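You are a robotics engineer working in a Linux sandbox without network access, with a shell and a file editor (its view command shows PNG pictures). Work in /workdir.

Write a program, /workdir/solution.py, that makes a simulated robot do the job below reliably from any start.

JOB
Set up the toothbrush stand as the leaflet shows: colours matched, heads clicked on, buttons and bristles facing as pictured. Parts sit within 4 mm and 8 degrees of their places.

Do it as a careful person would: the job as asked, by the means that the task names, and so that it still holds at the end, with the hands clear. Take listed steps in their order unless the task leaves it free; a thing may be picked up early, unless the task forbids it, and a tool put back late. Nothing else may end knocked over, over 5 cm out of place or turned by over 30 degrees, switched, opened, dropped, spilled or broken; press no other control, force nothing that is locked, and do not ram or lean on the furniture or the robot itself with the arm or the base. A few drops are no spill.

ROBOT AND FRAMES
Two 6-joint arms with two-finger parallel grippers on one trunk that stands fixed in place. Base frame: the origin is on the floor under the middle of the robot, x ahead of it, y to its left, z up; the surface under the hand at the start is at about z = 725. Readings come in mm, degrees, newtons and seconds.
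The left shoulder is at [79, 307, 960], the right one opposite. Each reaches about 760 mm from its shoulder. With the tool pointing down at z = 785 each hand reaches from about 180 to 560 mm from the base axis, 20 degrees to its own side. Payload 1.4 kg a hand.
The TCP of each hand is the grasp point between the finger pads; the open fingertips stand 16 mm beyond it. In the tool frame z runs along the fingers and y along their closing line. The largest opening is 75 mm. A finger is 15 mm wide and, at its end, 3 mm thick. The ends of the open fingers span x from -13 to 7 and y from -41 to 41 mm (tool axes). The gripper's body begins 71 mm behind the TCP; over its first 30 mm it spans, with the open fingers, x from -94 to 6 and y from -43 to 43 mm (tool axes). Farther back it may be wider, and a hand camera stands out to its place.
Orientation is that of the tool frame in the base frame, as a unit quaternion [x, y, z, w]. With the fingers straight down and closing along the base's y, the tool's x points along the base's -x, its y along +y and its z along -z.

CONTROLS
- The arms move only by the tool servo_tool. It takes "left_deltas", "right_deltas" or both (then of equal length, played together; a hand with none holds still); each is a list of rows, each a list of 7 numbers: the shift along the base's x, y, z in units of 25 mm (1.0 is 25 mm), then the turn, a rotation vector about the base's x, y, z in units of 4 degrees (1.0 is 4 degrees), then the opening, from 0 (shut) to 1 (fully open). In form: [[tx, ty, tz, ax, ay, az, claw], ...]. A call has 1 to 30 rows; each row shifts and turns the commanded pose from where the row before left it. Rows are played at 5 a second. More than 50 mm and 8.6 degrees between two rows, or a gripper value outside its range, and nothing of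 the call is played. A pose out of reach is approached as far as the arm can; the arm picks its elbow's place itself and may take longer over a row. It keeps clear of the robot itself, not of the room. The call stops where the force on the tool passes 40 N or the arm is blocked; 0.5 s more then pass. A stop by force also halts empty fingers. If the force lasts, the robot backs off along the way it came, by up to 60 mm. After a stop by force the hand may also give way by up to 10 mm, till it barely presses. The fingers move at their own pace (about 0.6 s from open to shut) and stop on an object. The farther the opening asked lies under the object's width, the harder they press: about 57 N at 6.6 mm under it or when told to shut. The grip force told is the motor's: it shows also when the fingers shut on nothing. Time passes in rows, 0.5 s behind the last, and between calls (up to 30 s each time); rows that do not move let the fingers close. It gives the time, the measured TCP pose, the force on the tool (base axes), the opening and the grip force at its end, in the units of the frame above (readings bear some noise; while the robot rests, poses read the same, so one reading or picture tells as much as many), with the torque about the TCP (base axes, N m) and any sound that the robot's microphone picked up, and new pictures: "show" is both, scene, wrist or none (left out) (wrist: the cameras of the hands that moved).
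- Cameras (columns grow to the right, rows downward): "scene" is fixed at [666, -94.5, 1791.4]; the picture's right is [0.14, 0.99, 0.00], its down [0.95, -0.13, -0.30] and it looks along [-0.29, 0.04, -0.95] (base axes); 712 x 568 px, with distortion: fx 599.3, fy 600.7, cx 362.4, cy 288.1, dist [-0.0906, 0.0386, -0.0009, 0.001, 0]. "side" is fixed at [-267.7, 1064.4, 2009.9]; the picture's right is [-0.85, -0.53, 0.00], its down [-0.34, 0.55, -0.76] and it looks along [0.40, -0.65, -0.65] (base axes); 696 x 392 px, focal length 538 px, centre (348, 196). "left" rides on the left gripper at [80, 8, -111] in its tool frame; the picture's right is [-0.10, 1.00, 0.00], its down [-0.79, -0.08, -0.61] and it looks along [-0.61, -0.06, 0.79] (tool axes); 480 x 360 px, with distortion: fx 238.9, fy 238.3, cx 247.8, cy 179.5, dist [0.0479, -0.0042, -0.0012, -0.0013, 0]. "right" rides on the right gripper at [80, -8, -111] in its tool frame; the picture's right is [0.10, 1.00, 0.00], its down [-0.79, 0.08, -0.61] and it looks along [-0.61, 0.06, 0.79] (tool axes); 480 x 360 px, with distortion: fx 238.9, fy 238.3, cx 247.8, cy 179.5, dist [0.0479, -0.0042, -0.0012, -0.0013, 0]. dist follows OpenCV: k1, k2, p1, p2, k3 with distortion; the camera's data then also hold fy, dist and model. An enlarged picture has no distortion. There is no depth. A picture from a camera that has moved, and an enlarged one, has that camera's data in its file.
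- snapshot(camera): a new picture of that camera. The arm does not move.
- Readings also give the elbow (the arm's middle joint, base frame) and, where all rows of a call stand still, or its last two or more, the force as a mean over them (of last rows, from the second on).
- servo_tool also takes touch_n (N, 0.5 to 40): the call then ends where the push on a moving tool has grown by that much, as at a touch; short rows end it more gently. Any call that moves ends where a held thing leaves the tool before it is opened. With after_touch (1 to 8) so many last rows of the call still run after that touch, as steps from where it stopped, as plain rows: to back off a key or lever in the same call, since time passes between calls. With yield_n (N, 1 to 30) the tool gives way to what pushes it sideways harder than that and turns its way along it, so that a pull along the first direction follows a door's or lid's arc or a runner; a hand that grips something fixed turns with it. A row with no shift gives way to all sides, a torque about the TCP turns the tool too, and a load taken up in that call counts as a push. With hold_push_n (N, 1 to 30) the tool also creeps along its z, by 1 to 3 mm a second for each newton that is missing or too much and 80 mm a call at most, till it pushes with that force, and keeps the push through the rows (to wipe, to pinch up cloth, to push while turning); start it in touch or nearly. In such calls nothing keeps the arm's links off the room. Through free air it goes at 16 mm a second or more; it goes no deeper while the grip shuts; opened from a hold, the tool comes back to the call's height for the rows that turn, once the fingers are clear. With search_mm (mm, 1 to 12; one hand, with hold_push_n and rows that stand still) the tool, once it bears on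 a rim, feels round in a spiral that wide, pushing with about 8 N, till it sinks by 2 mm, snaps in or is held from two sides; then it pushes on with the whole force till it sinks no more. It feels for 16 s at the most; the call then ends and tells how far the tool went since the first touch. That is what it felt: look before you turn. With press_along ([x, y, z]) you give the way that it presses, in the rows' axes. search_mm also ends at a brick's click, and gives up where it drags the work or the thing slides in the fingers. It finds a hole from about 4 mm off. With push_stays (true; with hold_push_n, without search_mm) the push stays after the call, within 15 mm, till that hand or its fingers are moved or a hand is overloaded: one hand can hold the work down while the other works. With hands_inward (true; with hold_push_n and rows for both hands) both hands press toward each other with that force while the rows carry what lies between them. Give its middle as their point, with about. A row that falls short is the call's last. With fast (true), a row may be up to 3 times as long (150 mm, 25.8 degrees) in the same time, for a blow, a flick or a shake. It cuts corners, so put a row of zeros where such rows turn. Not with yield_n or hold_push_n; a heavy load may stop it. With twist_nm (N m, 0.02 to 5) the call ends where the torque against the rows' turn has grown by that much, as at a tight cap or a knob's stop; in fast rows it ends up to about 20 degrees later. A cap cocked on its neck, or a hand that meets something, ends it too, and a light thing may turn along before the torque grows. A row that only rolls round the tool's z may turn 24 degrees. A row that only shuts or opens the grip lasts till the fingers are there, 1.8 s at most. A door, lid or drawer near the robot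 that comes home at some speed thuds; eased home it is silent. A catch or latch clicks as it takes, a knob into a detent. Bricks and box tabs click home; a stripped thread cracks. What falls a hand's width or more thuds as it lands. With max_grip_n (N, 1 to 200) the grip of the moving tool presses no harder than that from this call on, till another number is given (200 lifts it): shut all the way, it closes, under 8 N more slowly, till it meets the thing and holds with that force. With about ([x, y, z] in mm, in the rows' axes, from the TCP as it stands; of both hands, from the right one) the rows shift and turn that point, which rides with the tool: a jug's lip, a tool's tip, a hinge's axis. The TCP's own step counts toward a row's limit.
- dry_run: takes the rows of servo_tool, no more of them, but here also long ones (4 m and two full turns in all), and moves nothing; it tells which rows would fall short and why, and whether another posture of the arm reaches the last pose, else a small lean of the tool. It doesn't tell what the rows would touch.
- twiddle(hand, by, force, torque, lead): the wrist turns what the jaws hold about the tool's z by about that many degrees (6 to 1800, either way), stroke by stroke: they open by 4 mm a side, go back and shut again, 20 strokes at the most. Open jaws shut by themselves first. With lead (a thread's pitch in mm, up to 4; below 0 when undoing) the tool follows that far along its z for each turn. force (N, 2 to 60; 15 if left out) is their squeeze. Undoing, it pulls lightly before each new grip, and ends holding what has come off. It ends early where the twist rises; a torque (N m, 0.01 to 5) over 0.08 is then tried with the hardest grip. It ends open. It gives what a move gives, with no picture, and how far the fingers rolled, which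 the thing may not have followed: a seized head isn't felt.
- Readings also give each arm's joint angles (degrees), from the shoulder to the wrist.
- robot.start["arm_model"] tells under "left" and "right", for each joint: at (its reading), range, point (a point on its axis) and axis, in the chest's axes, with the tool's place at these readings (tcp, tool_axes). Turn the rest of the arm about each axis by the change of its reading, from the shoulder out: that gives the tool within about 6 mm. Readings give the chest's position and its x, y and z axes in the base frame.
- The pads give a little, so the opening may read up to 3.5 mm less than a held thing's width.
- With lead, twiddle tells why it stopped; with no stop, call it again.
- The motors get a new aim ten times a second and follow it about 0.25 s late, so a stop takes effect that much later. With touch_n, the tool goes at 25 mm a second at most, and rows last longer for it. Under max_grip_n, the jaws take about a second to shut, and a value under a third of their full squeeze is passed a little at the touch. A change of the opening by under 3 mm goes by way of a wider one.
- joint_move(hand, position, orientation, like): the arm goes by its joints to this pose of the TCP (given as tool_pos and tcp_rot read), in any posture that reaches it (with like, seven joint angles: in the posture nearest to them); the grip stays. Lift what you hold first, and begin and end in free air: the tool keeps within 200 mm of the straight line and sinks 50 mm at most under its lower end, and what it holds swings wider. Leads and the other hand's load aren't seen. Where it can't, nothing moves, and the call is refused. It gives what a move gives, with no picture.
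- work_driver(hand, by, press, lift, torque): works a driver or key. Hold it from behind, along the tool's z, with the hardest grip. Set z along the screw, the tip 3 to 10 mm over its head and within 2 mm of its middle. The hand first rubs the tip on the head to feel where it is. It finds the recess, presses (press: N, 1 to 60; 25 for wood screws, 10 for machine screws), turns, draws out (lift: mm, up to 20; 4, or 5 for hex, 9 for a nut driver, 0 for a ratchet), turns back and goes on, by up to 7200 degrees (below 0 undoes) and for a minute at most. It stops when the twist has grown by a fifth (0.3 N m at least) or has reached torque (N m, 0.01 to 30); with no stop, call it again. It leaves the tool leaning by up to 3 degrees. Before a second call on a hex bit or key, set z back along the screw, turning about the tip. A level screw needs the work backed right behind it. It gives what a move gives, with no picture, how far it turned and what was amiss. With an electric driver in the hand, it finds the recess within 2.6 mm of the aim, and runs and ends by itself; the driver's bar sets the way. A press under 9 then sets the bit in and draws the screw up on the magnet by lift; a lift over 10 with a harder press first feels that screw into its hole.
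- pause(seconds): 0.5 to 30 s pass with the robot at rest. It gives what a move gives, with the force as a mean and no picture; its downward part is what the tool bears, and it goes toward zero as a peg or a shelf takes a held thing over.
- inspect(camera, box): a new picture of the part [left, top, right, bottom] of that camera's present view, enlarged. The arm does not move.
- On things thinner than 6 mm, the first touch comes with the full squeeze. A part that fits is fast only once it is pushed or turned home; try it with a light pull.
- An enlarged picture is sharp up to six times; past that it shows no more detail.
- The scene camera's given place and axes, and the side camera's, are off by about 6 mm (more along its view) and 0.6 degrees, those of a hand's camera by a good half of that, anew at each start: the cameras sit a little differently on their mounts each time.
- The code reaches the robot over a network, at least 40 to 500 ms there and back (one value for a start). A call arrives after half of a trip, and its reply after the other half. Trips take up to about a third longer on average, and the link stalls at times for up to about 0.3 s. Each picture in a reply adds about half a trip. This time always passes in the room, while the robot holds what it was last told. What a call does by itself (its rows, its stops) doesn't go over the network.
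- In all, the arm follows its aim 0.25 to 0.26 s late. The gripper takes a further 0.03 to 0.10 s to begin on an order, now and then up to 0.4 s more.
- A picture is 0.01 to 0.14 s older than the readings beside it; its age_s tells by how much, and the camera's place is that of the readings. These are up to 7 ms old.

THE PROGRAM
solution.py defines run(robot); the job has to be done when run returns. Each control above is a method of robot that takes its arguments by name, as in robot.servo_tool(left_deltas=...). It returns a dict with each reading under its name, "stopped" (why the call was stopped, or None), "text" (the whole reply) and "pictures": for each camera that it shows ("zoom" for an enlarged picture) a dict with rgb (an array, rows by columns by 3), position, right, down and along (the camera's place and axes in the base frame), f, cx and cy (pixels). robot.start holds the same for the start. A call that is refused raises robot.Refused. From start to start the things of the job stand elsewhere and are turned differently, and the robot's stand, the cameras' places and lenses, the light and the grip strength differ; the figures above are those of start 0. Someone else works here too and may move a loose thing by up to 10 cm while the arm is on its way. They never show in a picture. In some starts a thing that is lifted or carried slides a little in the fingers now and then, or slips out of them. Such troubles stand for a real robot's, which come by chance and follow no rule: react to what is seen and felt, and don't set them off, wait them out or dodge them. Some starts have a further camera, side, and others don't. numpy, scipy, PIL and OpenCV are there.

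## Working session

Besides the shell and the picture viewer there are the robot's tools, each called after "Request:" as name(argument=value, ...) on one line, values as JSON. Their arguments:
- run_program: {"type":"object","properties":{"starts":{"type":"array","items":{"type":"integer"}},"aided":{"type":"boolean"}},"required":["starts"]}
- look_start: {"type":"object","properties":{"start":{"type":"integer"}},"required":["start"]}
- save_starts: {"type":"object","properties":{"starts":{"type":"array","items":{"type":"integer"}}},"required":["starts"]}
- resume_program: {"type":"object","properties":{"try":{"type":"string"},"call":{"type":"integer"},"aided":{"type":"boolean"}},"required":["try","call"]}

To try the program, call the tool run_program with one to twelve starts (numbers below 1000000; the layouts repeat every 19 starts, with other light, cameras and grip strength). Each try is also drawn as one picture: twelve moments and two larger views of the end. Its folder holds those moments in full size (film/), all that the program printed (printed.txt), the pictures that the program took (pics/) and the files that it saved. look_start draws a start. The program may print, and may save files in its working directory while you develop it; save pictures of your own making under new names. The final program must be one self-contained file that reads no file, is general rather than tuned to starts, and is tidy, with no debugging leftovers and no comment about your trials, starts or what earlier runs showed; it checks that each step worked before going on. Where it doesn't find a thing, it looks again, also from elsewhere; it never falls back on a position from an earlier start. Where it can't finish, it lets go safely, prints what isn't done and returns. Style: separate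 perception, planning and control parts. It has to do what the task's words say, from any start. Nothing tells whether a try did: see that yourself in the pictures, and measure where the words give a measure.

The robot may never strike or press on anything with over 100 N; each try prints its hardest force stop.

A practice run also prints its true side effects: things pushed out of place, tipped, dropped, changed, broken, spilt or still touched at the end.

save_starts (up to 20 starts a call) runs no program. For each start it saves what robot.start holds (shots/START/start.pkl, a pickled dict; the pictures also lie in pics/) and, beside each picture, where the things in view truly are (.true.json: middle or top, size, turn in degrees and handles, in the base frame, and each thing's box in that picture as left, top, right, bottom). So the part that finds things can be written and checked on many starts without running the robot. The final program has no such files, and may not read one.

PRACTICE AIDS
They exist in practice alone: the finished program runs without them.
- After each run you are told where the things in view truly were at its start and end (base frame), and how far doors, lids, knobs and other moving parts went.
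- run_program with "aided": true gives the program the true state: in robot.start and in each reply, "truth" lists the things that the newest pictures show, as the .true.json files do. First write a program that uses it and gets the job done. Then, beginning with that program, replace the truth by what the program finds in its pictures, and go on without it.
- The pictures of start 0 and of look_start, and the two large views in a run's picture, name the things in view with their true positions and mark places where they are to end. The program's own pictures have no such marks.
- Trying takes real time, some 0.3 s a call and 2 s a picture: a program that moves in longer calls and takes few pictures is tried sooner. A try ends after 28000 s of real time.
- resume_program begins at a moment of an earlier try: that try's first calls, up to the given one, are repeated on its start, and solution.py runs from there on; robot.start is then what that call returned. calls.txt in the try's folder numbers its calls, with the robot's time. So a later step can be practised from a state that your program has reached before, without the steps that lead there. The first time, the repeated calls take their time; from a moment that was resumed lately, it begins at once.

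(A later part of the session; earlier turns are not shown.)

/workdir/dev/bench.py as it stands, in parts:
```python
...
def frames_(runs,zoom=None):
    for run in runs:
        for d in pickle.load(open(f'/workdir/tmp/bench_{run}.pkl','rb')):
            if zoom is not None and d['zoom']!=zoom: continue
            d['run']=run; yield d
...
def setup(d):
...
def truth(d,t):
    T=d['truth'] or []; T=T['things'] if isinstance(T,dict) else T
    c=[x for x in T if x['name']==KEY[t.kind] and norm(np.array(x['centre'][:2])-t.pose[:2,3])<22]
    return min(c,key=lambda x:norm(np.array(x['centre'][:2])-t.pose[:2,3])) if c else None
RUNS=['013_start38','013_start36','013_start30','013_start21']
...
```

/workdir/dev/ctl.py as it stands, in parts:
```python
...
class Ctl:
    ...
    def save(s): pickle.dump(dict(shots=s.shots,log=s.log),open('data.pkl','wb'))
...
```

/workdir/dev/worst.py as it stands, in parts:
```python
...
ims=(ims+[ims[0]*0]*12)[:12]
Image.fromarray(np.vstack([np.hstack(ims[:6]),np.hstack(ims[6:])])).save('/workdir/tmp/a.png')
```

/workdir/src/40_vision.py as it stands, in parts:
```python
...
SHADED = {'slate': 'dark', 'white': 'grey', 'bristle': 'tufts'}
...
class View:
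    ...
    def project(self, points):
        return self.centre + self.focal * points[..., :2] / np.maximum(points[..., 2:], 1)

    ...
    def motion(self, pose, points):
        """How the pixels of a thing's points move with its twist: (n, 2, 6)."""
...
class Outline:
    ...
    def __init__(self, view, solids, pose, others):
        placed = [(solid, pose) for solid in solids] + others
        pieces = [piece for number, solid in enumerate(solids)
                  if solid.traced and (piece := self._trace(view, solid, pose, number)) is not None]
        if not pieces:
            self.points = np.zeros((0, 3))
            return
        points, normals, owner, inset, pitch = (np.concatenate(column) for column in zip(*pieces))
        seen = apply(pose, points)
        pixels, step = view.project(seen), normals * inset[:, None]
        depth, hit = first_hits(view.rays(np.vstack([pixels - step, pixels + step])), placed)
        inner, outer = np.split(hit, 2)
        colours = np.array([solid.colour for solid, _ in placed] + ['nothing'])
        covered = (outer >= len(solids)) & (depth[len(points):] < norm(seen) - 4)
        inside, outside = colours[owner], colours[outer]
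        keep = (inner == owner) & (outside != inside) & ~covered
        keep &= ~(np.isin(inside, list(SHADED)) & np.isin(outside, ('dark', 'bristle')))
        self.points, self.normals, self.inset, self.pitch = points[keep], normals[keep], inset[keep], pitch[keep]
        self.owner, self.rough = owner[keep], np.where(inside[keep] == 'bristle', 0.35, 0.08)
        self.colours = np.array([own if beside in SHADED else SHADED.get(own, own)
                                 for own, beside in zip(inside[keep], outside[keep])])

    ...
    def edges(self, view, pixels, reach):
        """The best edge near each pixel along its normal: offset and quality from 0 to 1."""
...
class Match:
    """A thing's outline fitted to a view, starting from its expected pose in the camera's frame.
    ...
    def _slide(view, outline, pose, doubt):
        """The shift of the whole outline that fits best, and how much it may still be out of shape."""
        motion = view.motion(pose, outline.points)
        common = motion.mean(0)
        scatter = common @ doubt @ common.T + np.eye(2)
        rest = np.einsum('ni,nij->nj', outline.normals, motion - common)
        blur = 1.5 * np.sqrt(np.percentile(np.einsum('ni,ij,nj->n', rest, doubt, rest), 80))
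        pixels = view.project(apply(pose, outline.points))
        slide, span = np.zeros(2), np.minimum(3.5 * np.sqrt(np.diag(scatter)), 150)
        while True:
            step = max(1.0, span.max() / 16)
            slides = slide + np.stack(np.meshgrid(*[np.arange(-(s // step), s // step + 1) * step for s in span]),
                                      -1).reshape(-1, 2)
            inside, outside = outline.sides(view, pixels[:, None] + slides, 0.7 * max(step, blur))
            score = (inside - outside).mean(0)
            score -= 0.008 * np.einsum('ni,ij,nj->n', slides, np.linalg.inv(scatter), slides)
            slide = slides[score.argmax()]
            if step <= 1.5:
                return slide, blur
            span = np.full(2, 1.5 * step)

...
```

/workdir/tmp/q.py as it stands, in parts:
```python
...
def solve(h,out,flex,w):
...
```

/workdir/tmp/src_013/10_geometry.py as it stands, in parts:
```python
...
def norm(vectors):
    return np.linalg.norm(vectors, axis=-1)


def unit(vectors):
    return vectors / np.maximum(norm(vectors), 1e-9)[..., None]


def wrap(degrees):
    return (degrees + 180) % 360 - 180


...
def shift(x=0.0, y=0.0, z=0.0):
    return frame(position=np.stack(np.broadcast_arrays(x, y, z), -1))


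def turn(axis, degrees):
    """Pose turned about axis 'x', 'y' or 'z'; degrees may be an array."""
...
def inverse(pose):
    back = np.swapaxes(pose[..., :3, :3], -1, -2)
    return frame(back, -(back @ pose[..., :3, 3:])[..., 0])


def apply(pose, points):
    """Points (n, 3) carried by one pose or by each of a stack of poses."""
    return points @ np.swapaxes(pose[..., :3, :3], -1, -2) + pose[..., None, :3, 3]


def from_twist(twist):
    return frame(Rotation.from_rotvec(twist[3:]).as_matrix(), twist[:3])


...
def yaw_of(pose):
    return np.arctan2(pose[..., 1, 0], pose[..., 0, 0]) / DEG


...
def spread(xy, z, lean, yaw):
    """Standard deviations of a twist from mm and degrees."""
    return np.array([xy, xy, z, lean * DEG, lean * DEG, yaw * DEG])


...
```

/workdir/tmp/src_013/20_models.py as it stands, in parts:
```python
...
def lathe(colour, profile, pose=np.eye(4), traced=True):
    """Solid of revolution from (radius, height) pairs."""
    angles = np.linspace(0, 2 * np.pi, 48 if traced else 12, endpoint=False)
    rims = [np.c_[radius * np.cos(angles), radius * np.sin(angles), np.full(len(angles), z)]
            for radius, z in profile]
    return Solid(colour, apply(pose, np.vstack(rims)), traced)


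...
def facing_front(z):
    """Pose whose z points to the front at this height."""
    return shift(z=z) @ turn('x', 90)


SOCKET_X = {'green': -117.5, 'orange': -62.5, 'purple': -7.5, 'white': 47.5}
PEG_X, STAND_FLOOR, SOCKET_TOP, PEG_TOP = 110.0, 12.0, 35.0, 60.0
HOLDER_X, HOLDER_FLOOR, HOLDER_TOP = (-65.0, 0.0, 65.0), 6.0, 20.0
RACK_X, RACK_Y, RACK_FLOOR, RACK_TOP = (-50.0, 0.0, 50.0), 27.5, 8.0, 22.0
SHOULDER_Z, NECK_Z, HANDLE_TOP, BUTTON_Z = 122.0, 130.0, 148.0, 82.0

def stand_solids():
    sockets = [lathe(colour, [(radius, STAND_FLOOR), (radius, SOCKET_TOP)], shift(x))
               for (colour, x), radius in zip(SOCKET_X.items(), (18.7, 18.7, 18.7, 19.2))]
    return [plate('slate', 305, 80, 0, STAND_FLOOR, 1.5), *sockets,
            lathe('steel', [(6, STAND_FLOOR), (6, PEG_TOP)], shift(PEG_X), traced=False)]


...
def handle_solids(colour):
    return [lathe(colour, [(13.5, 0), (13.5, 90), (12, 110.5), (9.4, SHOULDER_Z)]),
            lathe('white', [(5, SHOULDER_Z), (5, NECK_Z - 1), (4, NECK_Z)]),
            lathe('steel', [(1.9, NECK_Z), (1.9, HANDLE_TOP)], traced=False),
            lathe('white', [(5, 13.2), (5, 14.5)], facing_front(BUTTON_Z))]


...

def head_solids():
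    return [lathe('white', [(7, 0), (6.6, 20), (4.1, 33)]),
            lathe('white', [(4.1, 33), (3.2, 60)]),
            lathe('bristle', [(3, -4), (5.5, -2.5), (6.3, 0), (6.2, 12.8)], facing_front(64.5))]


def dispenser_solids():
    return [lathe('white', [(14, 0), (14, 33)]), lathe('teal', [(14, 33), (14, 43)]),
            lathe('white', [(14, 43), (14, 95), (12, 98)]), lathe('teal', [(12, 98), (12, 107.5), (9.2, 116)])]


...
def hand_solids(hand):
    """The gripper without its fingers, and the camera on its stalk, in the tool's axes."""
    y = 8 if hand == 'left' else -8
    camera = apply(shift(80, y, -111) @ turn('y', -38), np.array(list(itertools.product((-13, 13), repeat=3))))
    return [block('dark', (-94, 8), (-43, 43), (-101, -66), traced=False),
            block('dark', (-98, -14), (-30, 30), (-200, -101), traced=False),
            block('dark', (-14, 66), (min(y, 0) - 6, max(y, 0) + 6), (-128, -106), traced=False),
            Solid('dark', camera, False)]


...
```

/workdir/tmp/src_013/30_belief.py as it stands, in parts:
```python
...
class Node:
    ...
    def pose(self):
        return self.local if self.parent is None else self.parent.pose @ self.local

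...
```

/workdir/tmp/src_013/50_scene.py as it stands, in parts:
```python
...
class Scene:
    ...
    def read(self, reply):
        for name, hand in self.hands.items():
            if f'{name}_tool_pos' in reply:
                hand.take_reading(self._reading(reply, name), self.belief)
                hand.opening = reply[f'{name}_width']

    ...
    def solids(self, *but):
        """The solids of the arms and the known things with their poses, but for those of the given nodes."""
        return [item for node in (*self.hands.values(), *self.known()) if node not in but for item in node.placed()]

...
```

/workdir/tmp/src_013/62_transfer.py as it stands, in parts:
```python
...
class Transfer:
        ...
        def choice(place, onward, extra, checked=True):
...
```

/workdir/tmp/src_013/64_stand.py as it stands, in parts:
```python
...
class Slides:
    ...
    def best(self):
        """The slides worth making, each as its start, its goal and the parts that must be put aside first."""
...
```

```bash
cd /workdir; python3 - <<'E'
p='src/20_models.py'; s=open(p).read()
a=s.index("def head_solids"); b=s.index("def dispenser_solids")
s=s[:a]+'''def head_solids():
    return [lathe('white', [(7.1, 0), (6.45, 21), (3.9, 32.4)]), lathe('white', [(3.9, 32.4), (3.1, 70.3)]),
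            lathe('white', [(6.3, -1), (6.3, 4.2)], facing_front(64.2)),
            lathe('bristle', [(6.1, 4.2), (6.1, 12.7)], facing_front(64.2))]


'''+s[b:]
s=s.replace("PEG_X, STAND_FLOOR, SOCKET_TOP, PEG_TOP = 110.0, 12.0, 35.0, 60.0","PEG_X, STAND_FLOOR, RIM_TOP, SOCKET_TOP, PEG_TOP = 112.5, 12.0, 17.0, 35.0, 60.0")
s=s.replace("""            lathe('steel', [(6, STAND_FLOOR), (6, PEG_TOP)]""","""            lathe('slate', [(33, STAND_FLOOR), (33, RIM_TOP)], shift(PEG_X), traced=False),
            lathe('steel', [(6, STAND_FLOOR), (6, PEG_TOP)]""")
s=s.replace("""camera = apply(shift(80, y, -111) @ turn('y', -38), np.array(list(itertools.product((-13, 13), repeat=3))))""",
"""camera = apply(shift(80, y, -111) @ turn('y', -38), np.array(list(itertools.product((-13, 13), (-13, 13), (-22, 6)))))""")
open(p,'w').write(s)
E
cd dev; cat > yawtest.py <<'E'
from bench import *
kind=sys.argv[1]; out=[]; rng=np.random.default_rng(0)
for d in frames_(RUNS):
    v,back,nodes,others=setup(d)
    for t in nodes:
        if t.kind!=kind or not (tr:=truth(d,t)) or not t.faced: continue
        P=t.pose@turn('z',wrap(tr['yaw']-yaw_of(t.pose))); cam=apply(inverse(P),d['cam'][None,:3,3])[0]-t.solids[-1].centre
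        m=Match(v,t.shape,back@P@turn('z',(e0:=rng.choice([-7,7]))),np.diag(spread(1,1,.7,7)**2),others(t))
        if m.count<25 or m.support<.75: continue
        sd=np.sqrt(np.linalg.inv(m.information+np.diag(spread(1,1,.7,7)**-2))[5,5])/DEG
        mk=m.outline.owner==len(t.solids)-1
        out.append((np.arccos(-unit(cam)[1])/DEG,np.arctan2(cam[0],-cam[1])/DEG,v.focal/norm(cam),e0+m.twist[5]/DEG,sd,d['zoom'],t.par in HANDS,mk.sum(),m.found[mk].sum(),d['n'],int(d['run'][-2:]),d['name'] in HANDS))
a=np.array(out); np.save(f'/workdir/tmp/yaw_{kind}.npy',a)
for z in (0,1):
  for lo,hi in ((0,35),(35,50),(50,65),(65,80),(80,100),(100,180)):
    k=(a[:,0]>=lo)&(a[:,0]<hi)&(a[:,5]==z)&(a[:,4]<4)
    if k.any(): print(kind,'zoom',z,lo,hi,k.sum(),'of',((a[:,0]>=lo)&(a[:,0]<hi)&(a[:,5]==z)).sum(),'err*side',np.percentile(a[k,3]*np.sign(a[k,1]),(2,16,50,84,98)).round(1),'sd',np.median(a[k,4]).round(1),'rms z',np.sqrt(np.mean((a[k,3]/a[k,4])**2)).round(1))
E
(python3 yawtest.py handle > ../tmp/b1.txt & python3 yawtest.py head > ../tmp/b2.txt; wait); cat ../tmp/b1.txt ../tmp/b2.txt
```

```text
handle zoom 0 0 35 8 of 8 err*side [-1.5 -0.9  0.8  1.4  1.8] sd 1.4 rms z 1.0
handle zoom 0 35 50 27 of 28 err*side [-0.6 -0.2  0.3  1.4  1.9] sd 1.0 rms z 0.8
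handle zoom 0 50 65 203 of 214 err*side [-1.2 -0.3  0.5  1.4  2.7] sd 1.1 rms z 0.8
handle zoom 0 65 80 123 of 154 err*side [-2.1 -0.6  0.8  2.   3.5] sd 1.5 rms z 1.0
handle zoom 0 80 100 63 of 160 err*side [-9.4 -2.6  1.5  5.6 10.5] sd 2.7 rms z 1.7
handle zoom 0 100 180 5 of 81 err*side [-4.3 -2.2  0.7  2.3  4.5] sd 3.1 rms z 0.9
handle zoom 1 35 50 30 of 58 err*side [-2.5 -0.9  0.5  1.1  8.4] sd 0.7 rms z 1.2
handle zoom 1 50 65 54 of 125 err*side [-2.1 -0.5  0.2  1.8  3.1] sd 0.8 rms z 1.6
handle zoom 1 65 80 50 of 76 err*side [-3.5  0.4  2.5  3.5  4.2] sd 1.0 rms z 2.6
handle zoom 1 80 100 59 of 97 err*side [-9.1 -1.5  4.6  7.3 11.9] sd 1.9 rms z 3.3
handle zoom 1 100 180 1 of 20 err*side [1.3 1.3 1.3 1.3 1.3] sd 1.7 rms z 0.8
head zoom 0 0 35 29 of 60 err*side [-2.  -0.6  1.5  3.6  6.9] sd 2.2 rms z 1.0
head zoom 0 35 50 35 of 47 err*side [-14.9 -12.5   2.2   5.8   9.1] sd 3.2 rms z 2.5
head zoom 0 50 65 20 of 39 err*side [-16.9 -14.4  -0.6   4.7   6.7] sd 2.8 rms z 3.5
head zoom 0 65 80 7 of 38 err*side [-10.5  -8.6  -0.4   3.7   6.5] sd 3.4 rms z 2.4
head zoom 0 80 100 1 of 28 err*side [19.2 19.2 19.2 19.2 19.2] sd 3.1 rms z 6.1
head zoom 1 0 35 47 of 118 err*side [-11.3  -7.    0.3   1.6   6.5] sd 1.7 rms z 1.5
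head zoom 1 35 50 14 of 29 err*side [-15.2 -11.7   1.2   4.1   7.4] sd 2.8 rms z 3.0
head zoom 1 50 65 2 of 6 err*side [1.6 1.8 2.  2.3 2.4] sd 3.0 rms z 0.7
head zoom 1 65 80 27 of 36 err*side [-7.  -5.4  4.4 14.5 16.8] sd 3.5 rms z 2.5
head zoom 1 80 100 5 of 62 err*side [-4.9 -4.7 -4.6 21.2 21.4] sd 3.4 rms z 3.6
```

```bash
cd /workdir/dev; cat > yawbad.py <<'E'
from bench import *
kind=sys.argv[1]; a=np.load(f'/workdir/tmp/yaw_{kind}.npy'); bad=a[(np.abs(a[:,3])>3*a[:,4])&(a[:,4]<4)]
print(len(bad),len(a)); want={(int(r[10]),int(r[9])) for r in bad}; print(sorted(want)); want=set(sorted(want)[::max(1,len(want)//12)]); ims=[]
for d in frames_(RUNS):
    if (int(d['run'][-2:]),d['n']) not in want: continue
    v,back,nodes,others=setup(d); best=(0,None)
    for t in nodes:
        if t.kind!=kind or not (tr:=truth(d,t)): continue
        P=t.pose@turn('z',wrap(tr['yaw']-yaw_of(t.pose)))
        for e0 in (-7,7):
            m=Match(v,t.shape,back@P@turn('z',e0),np.diag(spread(1,1,.7,7)**2),others(t)); e=e0+m.twist[5]/DEG
            if m.count>=25 and m.support>=.75 and abs(e)>abs(best[0]): best=(e,m,back@P@turn('z',e0)@from_twist(m.twist),e0)
    if best[1] is None: continue
    e,m,P,e0=best; px=v.project(apply(P,m.outline.points)); c=(px.min(0)+px.max(0))/2; k=min(380/np.ptp(px,axis=0).max(),9)
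    M=np.array([[k,0,140-k*c[0]],[0,k,210-k*c[1]]]); im=cv2.warpAffine((255*(v.rgb/255)**.7).astype('u1'),M,(280,420),flags=cv2.INTER_CUBIC)
    for p,f in zip(px@M[:,:2].T+M[:,2],m.found): cv2.circle(im,tuple(int(x) for x in p*16),16,(0,255,255) if f else (255,0,0),-1,cv2.LINE_AA,4)
    cv2.putText(im,f"{d['run'][-2:]}:{d['n']} z{d['zoom']:d} {m.count} {m.support:.2f} {e0} {e:.0f}",(4,16),0,.5,(255,0,0),1); ims.append(im)
ims=(ims+[ims[0]*0]*12)[:12]
Image.fromarray(np.vstack([np.hstack(ims[:6]),np.hstack(ims[6:])])).save('/workdir/tmp/a.png')
E
python3 yawbad.py head
```

```text
39 511
[(21, 133), (21, 192), (21, 317), (21, 349), (21, 352), (21, 449), (30, 206), (30, 286), (30, 293), (30, 295), (30, 296), (30, 323), (30, 327), (30, 330), (30, 335), (36, 157), (36, 159), (36, 194), (36, 197), (36, 271), (36, 283), (36, 292), (36, 295), (36, 311), (36, 320), (38, 238), (38, 240), (38, 241), (38, 261), (38, 264), (38, 282), (38, 288), (38, 291), (38, 304), (38, 312), (38, 358), (38, 360), (38, 424)]
```

View /workdir/tmp/a.png

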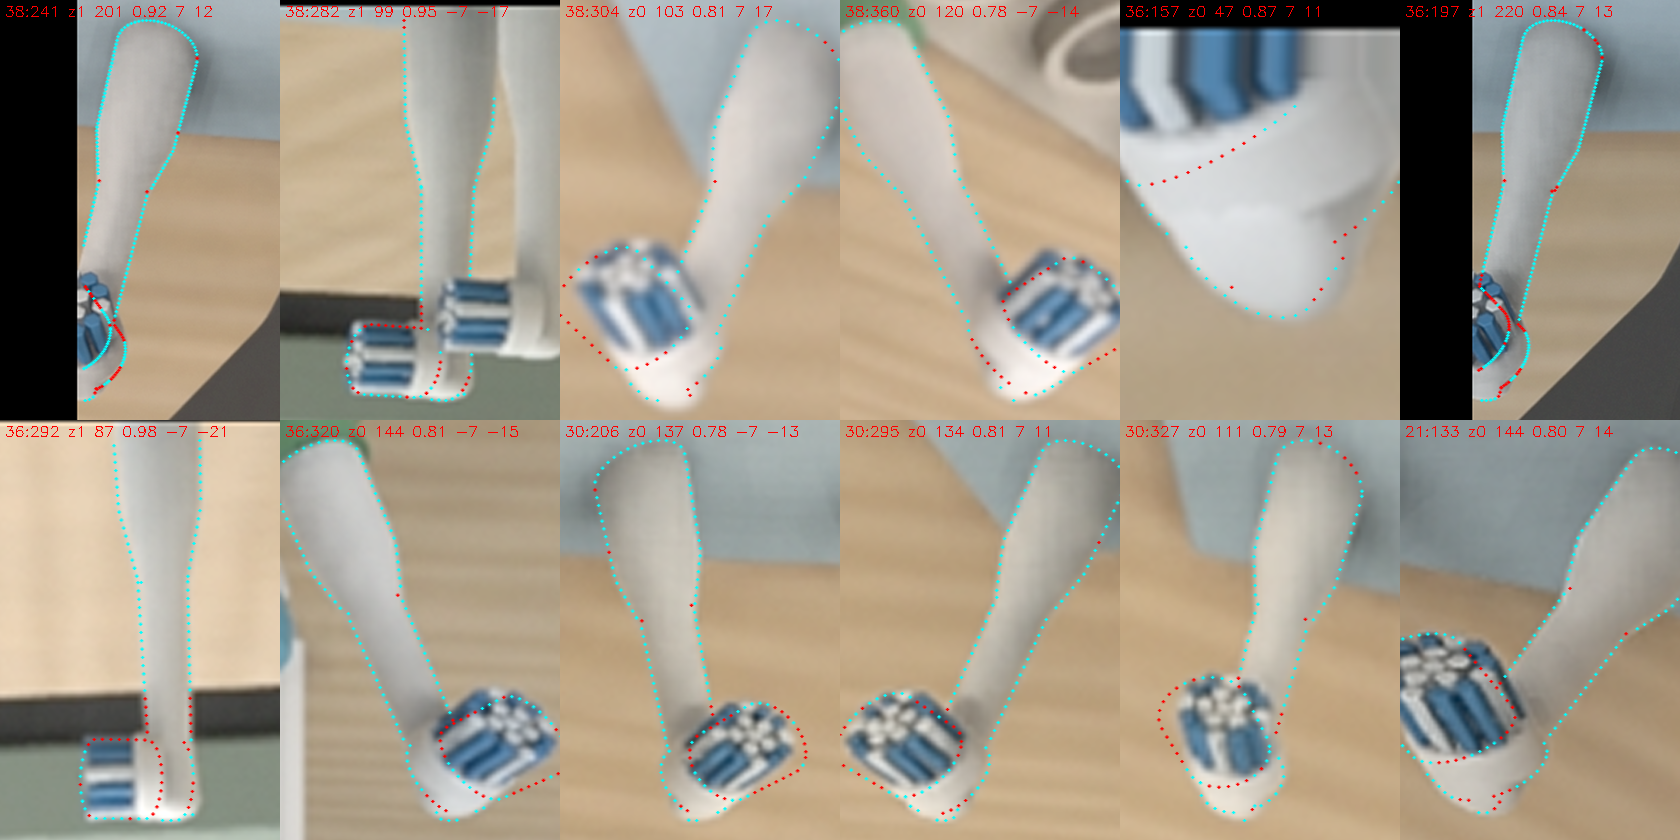

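```bash
cd /workdir; python3 - <<'E'
p='src/40_vision.py'; s=open(p).read()
s=s.replace("""        keep &= ~(np.isin(inside, list(SHADED)) & np.isin(outside, ('dark', 'bristle')))""",
"""        keep &= ~(np.isin(inside, list(SHADED)) & np.isin(outside, ('dark', 'bristle')))
        keep &= ~((inside == 'bristle') & np.isin(outside, list(SHADED)))""")
open(p,'w').write(s)
E
cd dev; python3 - <<'E'
s=open('yawtest.py').read()
s=s.replace("out.append((np.arccos(-unit(cam)[1])/DEG,","out.append((np.arccos(-unit(cam)[1])/DEG if kind=='handle' else np.arcsin(abs(unit(cam)[0]))/DEG,").replace("((0,35),(35,50)","((0,20),(20,35),(35,50)")
open('yawtest.py','w').write(s)
E
cat > btnfit.py <<'E'
from bench import *
p=dict(br=5.,bz=82.,b0=13.2,b1=14.5)
def model(p,c): return handle_solids(c)[:-1]+[lathe('white',[(p['br'],p['b0']),(p['br'],p['b1'])],facing_front(p['bz']))]
def signed(view,solid,pose,px):
    uv=view.project(apply(pose,solid.points)); h=uv[cv2.convexHull(uv.astype('f4'),returnPoints=False).ravel()]
    e=np.roll(h,-1,0)-h; k=norm(e)>1e-3; n=unit(e[k])@[[0,-1],[1,0]]
    return (px@n.T-(h[k]*n).sum(1)).max(1)
obs=[]; D=list(frames_(RUNS,True)); np.random.default_rng(0).shuffle(D)
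for d in D:
    if len(obs)>=70: break
    v,back,nodes,others=setup(d)
    for t in nodes:
        if t.kind=='handle' and (tr:=truth(d,t)):
            P=back@t.pose@turn('z',wrap(tr['yaw']-yaw_of(t.pose))); o=others(t)
            m=Match(v,t.solids,P,np.diag(spread(1,1,.5,.5)**2),o)
            if m.count>60 and m.support>.7 and (m.outline.owner==3).sum()>15: obs.append((v,P,o,t.label))
    v.features=None
print(len(obs)); K=list(p)
for it in range(3):
    A=np.eye(len(K))/1.5**2; B=np.zeros(len(K)); sup=[]; MM={c:(model(p,c),[model({**p,k:p[k]+.05},c) for k in K]) for c in COLOURS}
    for v,P,o,c in obs:
        M,Md=MM[c]; m=Match(v,M,P,np.diag(spread(1,1,.5,.5)**2),o); Q=P@from_twist(m.twist); ol=m.outline; sup.append(m.found[ol.owner==3].mean())
        px=v.project(apply(Q,ol.points)); off,q=ol.edges(v,px,4.); J=np.zeros((len(px),len(K)))
        c=ol.owner==3; b=signed(v,M[3],Q,px[c]); J[c]=np.transpose([(b-signed(v,Mk[3],Q,px[c]))/.05 for Mk in Md])
        R=np.einsum('ni,nij->nj',ol.normals,v.motion(Q,ol.points)); sc=v.focal/apply(Q,ol.points)[:,2]
        w=q*np.minimum(ol.pitch/8,1)/np.hypot(.4,ol.rough*sc)**2/(1+(off/(.5*sc+.5))**2)
        X=np.c_[J,R]; H=X.T*w@X; g=X.T*w@off; n=len(K); pr=np.diag(spread(1,1,.5,.5)**-2); H[n:,n:]+=pr; g[n:]-=pr@m.twist
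        Gm=H[:n,n:]@np.linalg.inv(H[n:,n:]); A+=H[:n,:n]-Gm@H[n:,:n]; B+=g[:n]-Gm@g[n:]
    dp=np.linalg.solve(A,B); p={k:p[k]+x for k,x in zip(K,dp)}
    print(np.nanpercentile(sup,(10,50)).round(2),{k:round(float(x),2) for k,x in p.items()})
print(np.sqrt(np.diag(np.linalg.inv(A))).round(2))
E
(python3 btnfit.py > ../tmp/b1.txt 2>&1 & python3 yawtest.py head > ../tmp/b2.txt; wait); cat ../tmp/b1.txt ../tmp/b2.txt
```

```text
70
[0.55 0.85] {'br': 5.22, 'bz': 81.47, 'b0': 13.34, 'b1': 14.2}
[0.68 0.92] {'br': 5.24, 'bz': 81.41, 'b0': 13.37, 'b1': 14.18}
[0.66 0.91] {'br': 5.24, 'bz': 81.41, 'b0': 13.4, 'b1': 14.19}
[0.02 0.05 0.03 0.03]
head zoom 0 0 20 50 of 96 err*side [-3.9 -0.8  1.8  3.9  6.4] sd 2.6 rms z 1.1
head zoom 0 20 35 21 of 46 err*side [-15.6 -14.    3.3   5.7   9.4] sd 3.0 rms z 2.9
head zoom 0 35 50 15 of 62 err*side [-15.1 -14.1   3.9   6.    6.8] sd 3.0 rms z 3.0
head zoom 0 50 65 4 of 85 err*side [-1.  -0.7  1.   2.9  3.3] sd 3.5 rms z 0.6
head zoom 0 80 100 1 of 3 err*side [18.4 18.4 18.4 18.4 18.4] sd 3.4 rms z 5.4
head zoom 1 0 20 43 of 119 err*side [-10.7  -1.4   0.6   3.    7.2] sd 1.8 rms z 1.3
head zoom 1 20 35 6 of 31 err*side [-15.1 -12.9  -2.5   8.1   8.5] sd 3.5 rms z 3.3
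head zoom 1 50 65 10 of 14 err*side [-1.5  0.5  4.   5.6  7. ] sd 2.8 rms z 1.5
head zoom 1 65 80 19 of 78 err*side [-6.4 -5.4 -3.9 13.9 16.2] sd 3.8 rms z 2.3
```

```bash
cd /workdir; sed -i "s/lathe('white', \[(5, 13.2), (5, 14.5)\], facing_front(BUTTON_Z))/lathe('white', [(5.25, 13.4), (5.25, 14.2)], facing_front(BUTTON_Z))/; s/122.0, 130.0, 148.0, 82.0/122.0, 130.0, 148.0, 81.4/" src/20_models.py; cd dev; sed -i 's/(np.abs(a\[:,3\])>3\*a\[:,4\])&(a\[:,4\]<4)/(np.abs(a[:,3])>2.2*a[:,4])\&(a[:,4]<4)\&(a[:,0]<60)/; s/k=min(380\/np.ptp(px,axis=0).max(),9)/px2=v.project(apply(P,t.solids[-1].points)); c=px2.mean(0); k=min(170\/np.ptp(px2,axis=0).max(),12)/' yawbad.py; python3 yawbad.py head
```

```text
25 573
[(21, 133), (21, 192), (21, 352), (21, 357), (21, 449), (30, 286), (30, 289), (30, 293), (30, 296), (36, 157), (36, 159), (36, 194), (36, 197), (36, 278), (36, 283), (36, 311), (36, 320), (38, 238), (38, 240), (38, 307), (38, 312), (38, 349), (38, 351), (38, 358), (38, 360)]
```

View /workdir/tmp/a.png

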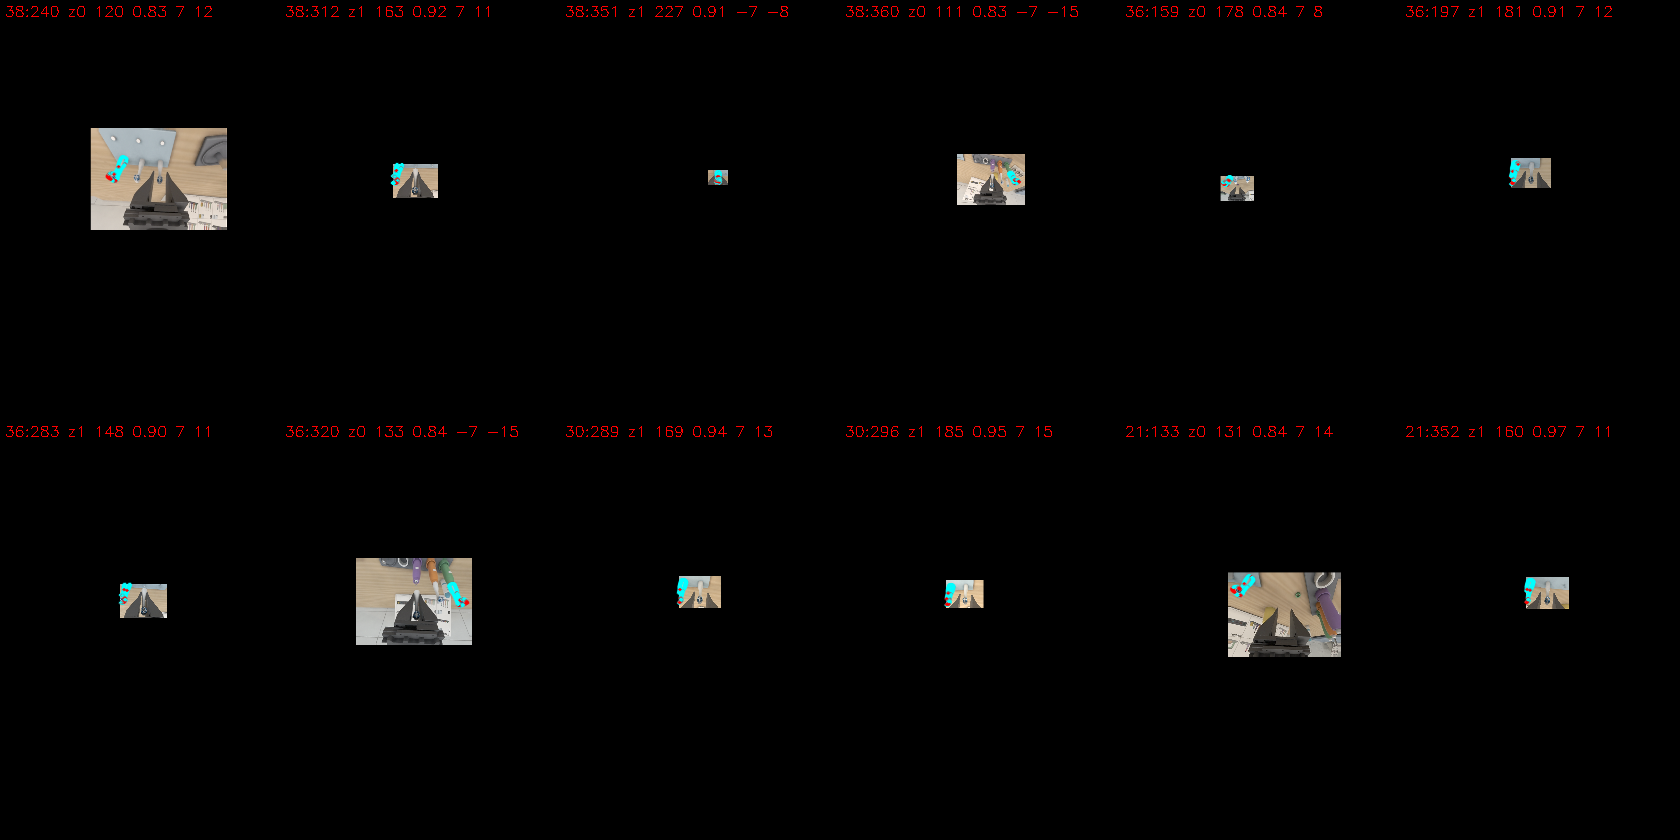

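```bash
cd /workdir; wc -l src/*.py dev/*.py; cat src/10_geometry.py src/20_models.py
```

```text
   161 src/10_geometry.py
   166 src/20_models.py
   161 src/30_belief.py
   294 src/40_vision.py
   330 src/50_scene.py
   193 src/60_reach.py
   121 src/62_transfer.py
   137 src/64_stand.py
    95 src/70_driver.py
   324 src/80_worker.py
   109 src/90_job.py
    11 dev/armov.py
    41 dev/bench.py
    31 dev/btnfit.py
    61 dev/calib.py
    55 dev/ctl.py
    18 dev/dbg1.py
    18 dev/dump.py
    73 dev/exp1.py
    18 dev/exp2.py
    25 dev/feas.py
    16 dev/feas2.py
    66 dev/harness.py
    34 dev/headfit.py
    22 dev/inhand.py
    50 dev/kin.py
    26 dev/lag.py
    19 dev/lag2.py
    18 dev/layout.py
    22 dev/load.py
    29 dev/offline.py
    13 dev/pic.py
    16 dev/rim.py
    81 dev/shape.py
    17 dev/topdown.py
    51 dev/tracer.py
    11 dev/track.py
    17 dev/worst.py
    19 dev/yawbad.py
    17 dev/yawtest.py
  2986 total
import functools
import itertools

import cv2
import numpy as np
from scipy import ndimage
from scipy.sparse.csgraph import dijkstra
from scipy.spatial import ConvexHull, KDTree
from scipy.spatial.distance import cdist
from scipy.spatial.transform import Rotation

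# =====================================================================
# Geometry. Poses are 4 x 4 matrices in mm; a twist is (shift, turn in rad).
# =====================================================================

DEG = np.pi / 180
UP = np.array([0.0, 0.0, 1.0])


def norm(vectors):
    return np.linalg.norm(vectors, axis=-1)


def unit(vectors):
    return vectors / np.maximum(norm(vectors), 1e-9)[..., None]


def wrap(degrees):
    return (degrees + 180) % 360 - 180


def frame(rotation=np.eye(3), position=(0, 0, 0)):
    rotation, position = np.asarray(rotation, float), np.asarray(position, float)
    pose = np.zeros(np.broadcast_shapes(rotation.shape[:-2], position.shape[:-1]) + (4, 4))
    pose[..., :3, :3], pose[..., :3, 3], pose[..., 3, 3] = rotation, position, 1
    return pose


def shift(x=0.0, y=0.0, z=0.0):
    return frame(position=np.stack(np.broadcast_arrays(x, y, z), -1))


def turn(axis, degrees):
    """Pose turned about axis 'x', 'y' or 'z'; degrees may be an array."""
    angle = np.asarray(degrees, float) * DEG
    i, j = {'x': (1, 2), 'y': (2, 0), 'z': (0, 1)}[axis]
    pose = np.tile(np.eye(4), angle.shape + (1, 1))
    pose[..., i, i] = pose[..., j, j] = np.cos(angle)
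    pose[..., j, i], pose[..., i, j] = np.sin(angle), -np.sin(angle)
    return pose


def inverse(pose):
    back = np.swapaxes(pose[..., :3, :3], -1, -2)
    return frame(back, -(back @ pose[..., :3, 3:])[..., 0])


def apply(pose, points):
    """Points (n, 3) carried by one pose or by each of a stack of poses."""
    return points @ np.swapaxes(pose[..., :3, :3], -1, -2) + pose[..., None, :3, 3]


def from_twist(twist):
    return frame(Rotation.from_rotvec(twist[3:]).as_matrix(), twist[:3])


def to_twist(pose):
    return np.r_[pose[:3, 3], Rotation.from_matrix(pose[:3, :3]).as_rotvec()]


def adjoint(pose):
    """Carries a twist from the pose's own axes into those it is given in."""
    rotation = pose[:3, :3]
    matrix = np.zeros((6, 6))
    matrix[:3, :3] = matrix[3:, 3:] = rotation
    matrix[:3, 3:] = np.cross(pose[:3, 3], rotation.T).T
    return matrix


def gap_between(a, b):
    """Shift (mm) and rotation vector (degrees) from pose a to pose b, in base axes."""
    return b[:3, 3] - a[:3, 3], Rotation.from_matrix(b[:3, :3] @ a[:3, :3].T).as_rotvec() / DEG


def moved(pose, offset=(0, 0, 0), rotation=(0, 0, 0)):
    """The pose shifted, and turned about its own origin, in base axes."""
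    spin = Rotation.from_rotvec(np.asarray(rotation, float) * DEG).as_matrix()
    return frame(spin @ pose[..., :3, :3], pose[..., :3, 3] + offset)


def yaw_of(pose):
    return np.arctan2(pose[..., 1, 0], pose[..., 0, 0]) / DEG


def lean_of(pose):
    return np.arccos(np.clip(pose[..., 2, 2], -1, 1)) / DEG


def spread(xy, z, lean, yaw):
    """Standard deviations of a twist from mm and degrees."""
    return np.array([xy, xy, z, lean * DEG, lean * DEG, yaw * DEG])


# ---------------------------------------------------------------------
# The arms: base yaw, shoulder, elbow, wrist pitch, wrist yaw, roll (degrees)
# ---------------------------------------------------------------------

HANDS = ('left', 'right')
OTHER = {'left': 'right', 'right': 'left'}
ARM_BASE = {'left': np.array([60.0, 300.0, 960.0]), 'right': np.array([60.0, -300.0, 960.0])}
SHOULDER, UPPER_ARM, FOREARM, WRIST, HAND = 20.0, 264.0, (245.0, 60.0), 74.0, (166.3, 44.0)
JOINT_AXES = 'zyyyzx'
JOINT_LOW = np.array([-148, -88, -88, -88, -88, -118])
JOINT_HIGH = np.array([148, 118, 85, 88, 88, 118])
LINKS = [shift(SHOULDER), shift(z=UPPER_ARM), shift(FOREARM[0], 0, FOREARM[1]), shift(WRIST), shift(),
         shift(HAND[0], 0, -HAND[1]) @ turn('y', 90)]


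def arm_frames(hand, joints):
    """The frames of the six joints and, last, the tool."""
    pose, frames = frame(position=ARM_BASE[hand]), []
    for index, (axis, link) in enumerate(zip(JOINT_AXES, LINKS)):
        pose = pose @ turn(axis, joints[..., index])
        frames.append(pose)
        pose = pose @ link
    return frames + [pose]


def arm_jacobian(hand, joints):
    """Twist of the tool in its own axes for one radian of each joint."""
    *frames, tool = arm_frames(hand, joints)
    axes = np.array([pose[:3, 'xyz'.index(axis)] for pose, axis in zip(frames, JOINT_AXES)])
    levers = tool[:3, 3] - np.array([pose[:3, 3] for pose in frames])
    return np.vstack([(np.cross(axes, levers) @ tool[:3, :3]).T, (axes @ tool[:3, :3]).T])


def arm_joints(hand, tool):
    """Joint angles for tool poses, and how far (mm) the wrist is inside its reach."""
    centre = tool[..., :3, 3] - HAND[1] * tool[..., :3, 0] - HAND[0] * tool[..., :3, 2] - ARM_BASE[hand]
    yaw = np.arctan2(centre[..., 1], centre[..., 0]) / DEG
    wrist = turn('z', -yaw) @ tool @ turn('y', -90)
    pitch = np.arctan2(-wrist[..., 2, 0], wrist[..., 0, 0])
    swing = np.arcsin(np.clip(wrist[..., 1, 0], -1, 1))
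    roll = np.arctan2(-wrist[..., 1, 2], wrist[..., 1, 1])
    out = norm(centre[..., :2]) - SHOULDER - WRIST * np.cos(pitch)
    up = centre[..., 2] + WRIST * np.sin(pitch)
    span, forearm = np.hypot(out, up), np.hypot(*FOREARM)
    rise = np.arctan2(up, out) + np.arccos(np.clip(
        (UPPER_ARM ** 2 + span ** 2 - forearm ** 2) / (2 * UPPER_ARM * span), -1, 1))
    slope = np.arctan2(FOREARM[1], FOREARM[0]) - np.arctan2(up - UPPER_ARM * np.sin(rise),
                                                            out - UPPER_ARM * np.cos(rise))
    shoulder = np.pi / 2 - rise
    joints = np.stack([yaw * DEG, shoulder, slope - shoulder, pitch - slope, swing, roll], -1) / DEG
    return wrap(joints), UPPER_ARM + forearm - span


def tool_pose(position, heading, tilt):
    """Fingers down, leaning forward by tilt toward the heading, closing level."""
    return frame((turn('z', heading) @ turn('y', 180 - np.asarray(tilt)))[..., :3, :3], position)


# =====================================================================
# Models: every thing is a list of convex solids in its own frame, with the
# origin in the middle of its foot, z up and the front toward -y.
# =====================================================================

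TABLE_Z = 725.0
COLOURS = ('green', 'orange', 'purple')


class Solid:
    """A convex solid of one colour. The outline of a traced one is matched in pictures."""

    def __init__(self, colour, points, traced=True):
        hull = ConvexHull(points)
        self.colour, self.traced = colour, traced
        self.points = np.asarray(points, float)[hull.vertices]
        self.planes = np.unique(hull.equations.round(4), axis=0)
        self.centre = (self.points.min(0) + self.points.max(0)) / 2
        self.radius = norm(self.points - self.centre).max()

    def cloud(self):
        """Points all over the surface, some millimetres apart."""
        spacing, points = np.clip(self.radius / 22, 5, 12), [self.points]
        for a, b, c in self.points[ConvexHull(self.points).simplices]:
            u, v = np.meshgrid(*[np.linspace(0, 1, int(1.5 * norm(end - a) / spacing) + 2) for end in (b, c)])
            points.append(a + np.c_[u[u + v < 1.001], v[u + v < 1.001]] @ [b - a, c - a])
        points = np.vstack(points)
        return points[np.unique((points / spacing).round(), axis=0, return_index=True)[1]]

    def bounds(self):
        """A few planes that enclose the solid."""
        if len(self.planes) <= 26:
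            return self.planes
        normals = unit(np.array([n for n in itertools.product((-1, 0, 1), repeat=3) if any(n)], float))
        return np.c_[normals, -(normals @ self.points.T).max(1)]

    def entry(self, origin, rays):
        """Where each unit ray from the origin enters the solid; inf where it misses."""
        depth = np.full(len(rays), np.inf)
        offset = self.centre - origin
        near = offset @ offset - (rays @ offset) ** 2 < self.radius ** 2
        if near.any():
            slope = rays[near] @ self.planes[:, :3].T
            reach = -(self.planes[:, :3] @ origin + self.planes[:, 3]) / np.where(slope == 0, 1e-9, slope)
            enter = np.where(slope < 0, reach, -np.inf).max(1)
            leave = np.where(slope >= 0, reach, np.inf).min(1)
            depth[near] = np.where((enter < leave) & (enter > 0), enter, np.inf)
        return depth


def lathe(colour, profile, pose=np.eye(4), traced=True):
    """Solid of revolution from (radius, height) pairs."""
    angles = np.linspace(0, 2 * np.pi, 48 if traced else 12, endpoint=False)
    rims = [np.c_[radius * np.cos(angles), radius * np.sin(angles), np.full(len(angles), z)]
            for radius, z in profile]
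    return Solid(colour, apply(pose, np.vstack(rims)), traced)


def block(colour, xs, ys, zs, traced=True):
    return Solid(colour, np.array(list(itertools.product(xs, ys, zs)), float), traced)


def plate(colour, length, width, bottom, top, bevel):
    cuts = ((bevel, 0, bevel), (0, bevel, bevel), (bevel, bevel, 0))
    return Solid(colour, np.array([(sx * (length / 2 - dx), sy * (width / 2 - dy), z) for dx, dy, dz in cuts
                                   for sx in (-1, 1) for sy in (-1, 1) for z in (bottom + dz, top - dz)]))


def facing_front(z):
    """Pose whose z points to the front at this height."""
    return shift(z=z) @ turn('x', 90)


SOCKET_X = {'green': -117.5, 'orange': -62.5, 'purple': -7.5, 'white': 47.5}
PEG_X, STAND_FLOOR, RIM_TOP, SOCKET_TOP, PEG_TOP = 112.5, 12.0, 17.0, 35.0, 60.0
HOLDER_X, HOLDER_FLOOR, HOLDER_TOP = (-65.0, 0.0, 65.0), 6.0, 20.0
RACK_X, RACK_Y, RACK_FLOOR, RACK_TOP = (-50.0, 0.0, 50.0), 27.5, 8.0, 22.0
SHOULDER_Z, NECK_Z, HANDLE_TOP, BUTTON_Z = 122.0, 130.0, 148.0, 81.4


def stand_solids():
    sockets = [lathe(colour, [(radius, STAND_FLOOR), (radius, SOCKET_TOP)], shift(x))
               for (colour, x), radius in zip(SOCKET_X.items(), (18.7, 18.7, 18.7, 19.2))]
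    return [plate('slate', 305, 80, 0, STAND_FLOOR, 1.5), *sockets,
            lathe('slate', [(33, STAND_FLOOR), (33, RIM_TOP)], shift(PEG_X), traced=False),
            lathe('steel', [(6, STAND_FLOOR), (6, PEG_TOP)], shift(PEG_X), traced=False)]


def holder_solids():
    cups = [lathe('white', [(19, 4), (19, HOLDER_TOP)], shift(x), traced=False) for x in HOLDER_X]
    return [plate('white', 200, 70, 1, 4, 0.5), *cups]


def rack_solids():
    pegs = [lathe('white', [(2.5, RACK_FLOOR), (2.5, RACK_TOP)], shift(x, y), traced=False)
            for x in RACK_X for y in (-RACK_Y, RACK_Y)]
    return [plate('sky', 150, 100, RACK_FLOOR - 3, RACK_FLOOR, 1), *pegs]


def handle_solids(colour):
    return [lathe(colour, [(13.5, 0), (13.5, 90), (12, 110.5), (9.4, SHOULDER_Z)]),
            lathe('white', [(5, SHOULDER_Z), (5, NECK_Z - 1), (4, NECK_Z)]),
            lathe('steel', [(1.9, NECK_Z), (1.9, HANDLE_TOP)], traced=False),
            lathe('white', [(5.25, 13.4), (5.25, 14.2)], facing_front(BUTTON_Z))]


def ring_solids(colour):
    return [lathe(colour, [(9, 0), (9, 8)])]


def head_solids():
    return [lathe('white', [(7.1, 0), (6.45, 21), (3.9, 32.4)]), lathe('white', [(3.9, 32.4), (3.1, 70.3)]),
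            lathe('white', [(6.3, -1), (6.3, 4.2)], facing_front(64.2)),
            lathe('bristle', [(6.1, 4.2), (6.1, 12.7)], facing_front(64.2))]


def dispenser_solids():
    return [lathe('white', [(14, 0), (14, 33)]), lathe('teal', [(14, 33), (14, 43)]),
            lathe('white', [(14, 43), (14, 95), (12, 98)]), lathe('teal', [(12, 98), (12, 107.5), (9.2, 116)])]


def beaker_solids():
    return [lathe('yellow', [(28, 0), (23.8, 75), (23, 76)])]


def leaflet_solids():
    return [Solid('white', np.array([(x, y, z) for x in (-210, 210) for y, z in ((0, 0), (193, 0), (135, 265))]), False)]


def finger_solids(side, offset=0.0):
    """One finger in the tool's axes with its pad at y = side * offset."""
    def piece(sections, traced):
        return Solid('dark', np.array([(x, side * (y + offset), z) for z, xs, ys in sections for x in xs for y in ys]),
                     traced)

    knuckle, middle = (-12, (-31, 6.5), (0, 6.7)), (-40, (-58, 6.5), (1.8, 18.5))
    return [piece([(16, (-3.5, 5.5), (0.3, 2.3)), (14.5, (-6, 6.5), (0, 3)), knuckle], True),
            piece([knuckle, middle], False),
            piece([middle, (-53, (-90, 6.5), (2.6, 24)), (-66, (-94, 6.5), (3, 24))], False)]


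def hand_solids(hand):
    """The gripper without its fingers, and the camera on its stalk, in the tool's axes."""
    y = 8 if hand == 'left' else -8
    camera = apply(shift(80, y, -111) @ turn('y', -38), np.array(list(itertools.product((-13, 13), (-13, 13), (-22, 6)))))
    return [block('dark', (-94, 8), (-43, 43), (-101, -66), traced=False),
            block('dark', (-98, -14), (-30, 30), (-200, -101), traced=False),
            block('dark', (-14, 66), (min(y, 0) - 6, max(y, 0) + 6), (-128, -106), traced=False),
            Solid('dark', camera, False)]


FINGER_SOLIDS = {side: finger_solids(side) for side in (-1, 1)}


def placed_fingers(tool, opening):
    return [(solid, tool @ shift(y=side * opening / 2)) for side, solids in FINGER_SOLIDS.items() for solid in solids]


# Upper arm, forearm and wrist, each with the number of the joint frame that carries it.
ARM_SOLIDS = [(1, block('dark', (-38, 38), (-45, 45), (-30, 300), traced=False)),
              (2, block('dark', (-35, 280), (-42, 42), (20, 98), traced=False)),
              (3, block('dark', (-35, 112), (-38, 38), (-32, 98), traced=False))]
```

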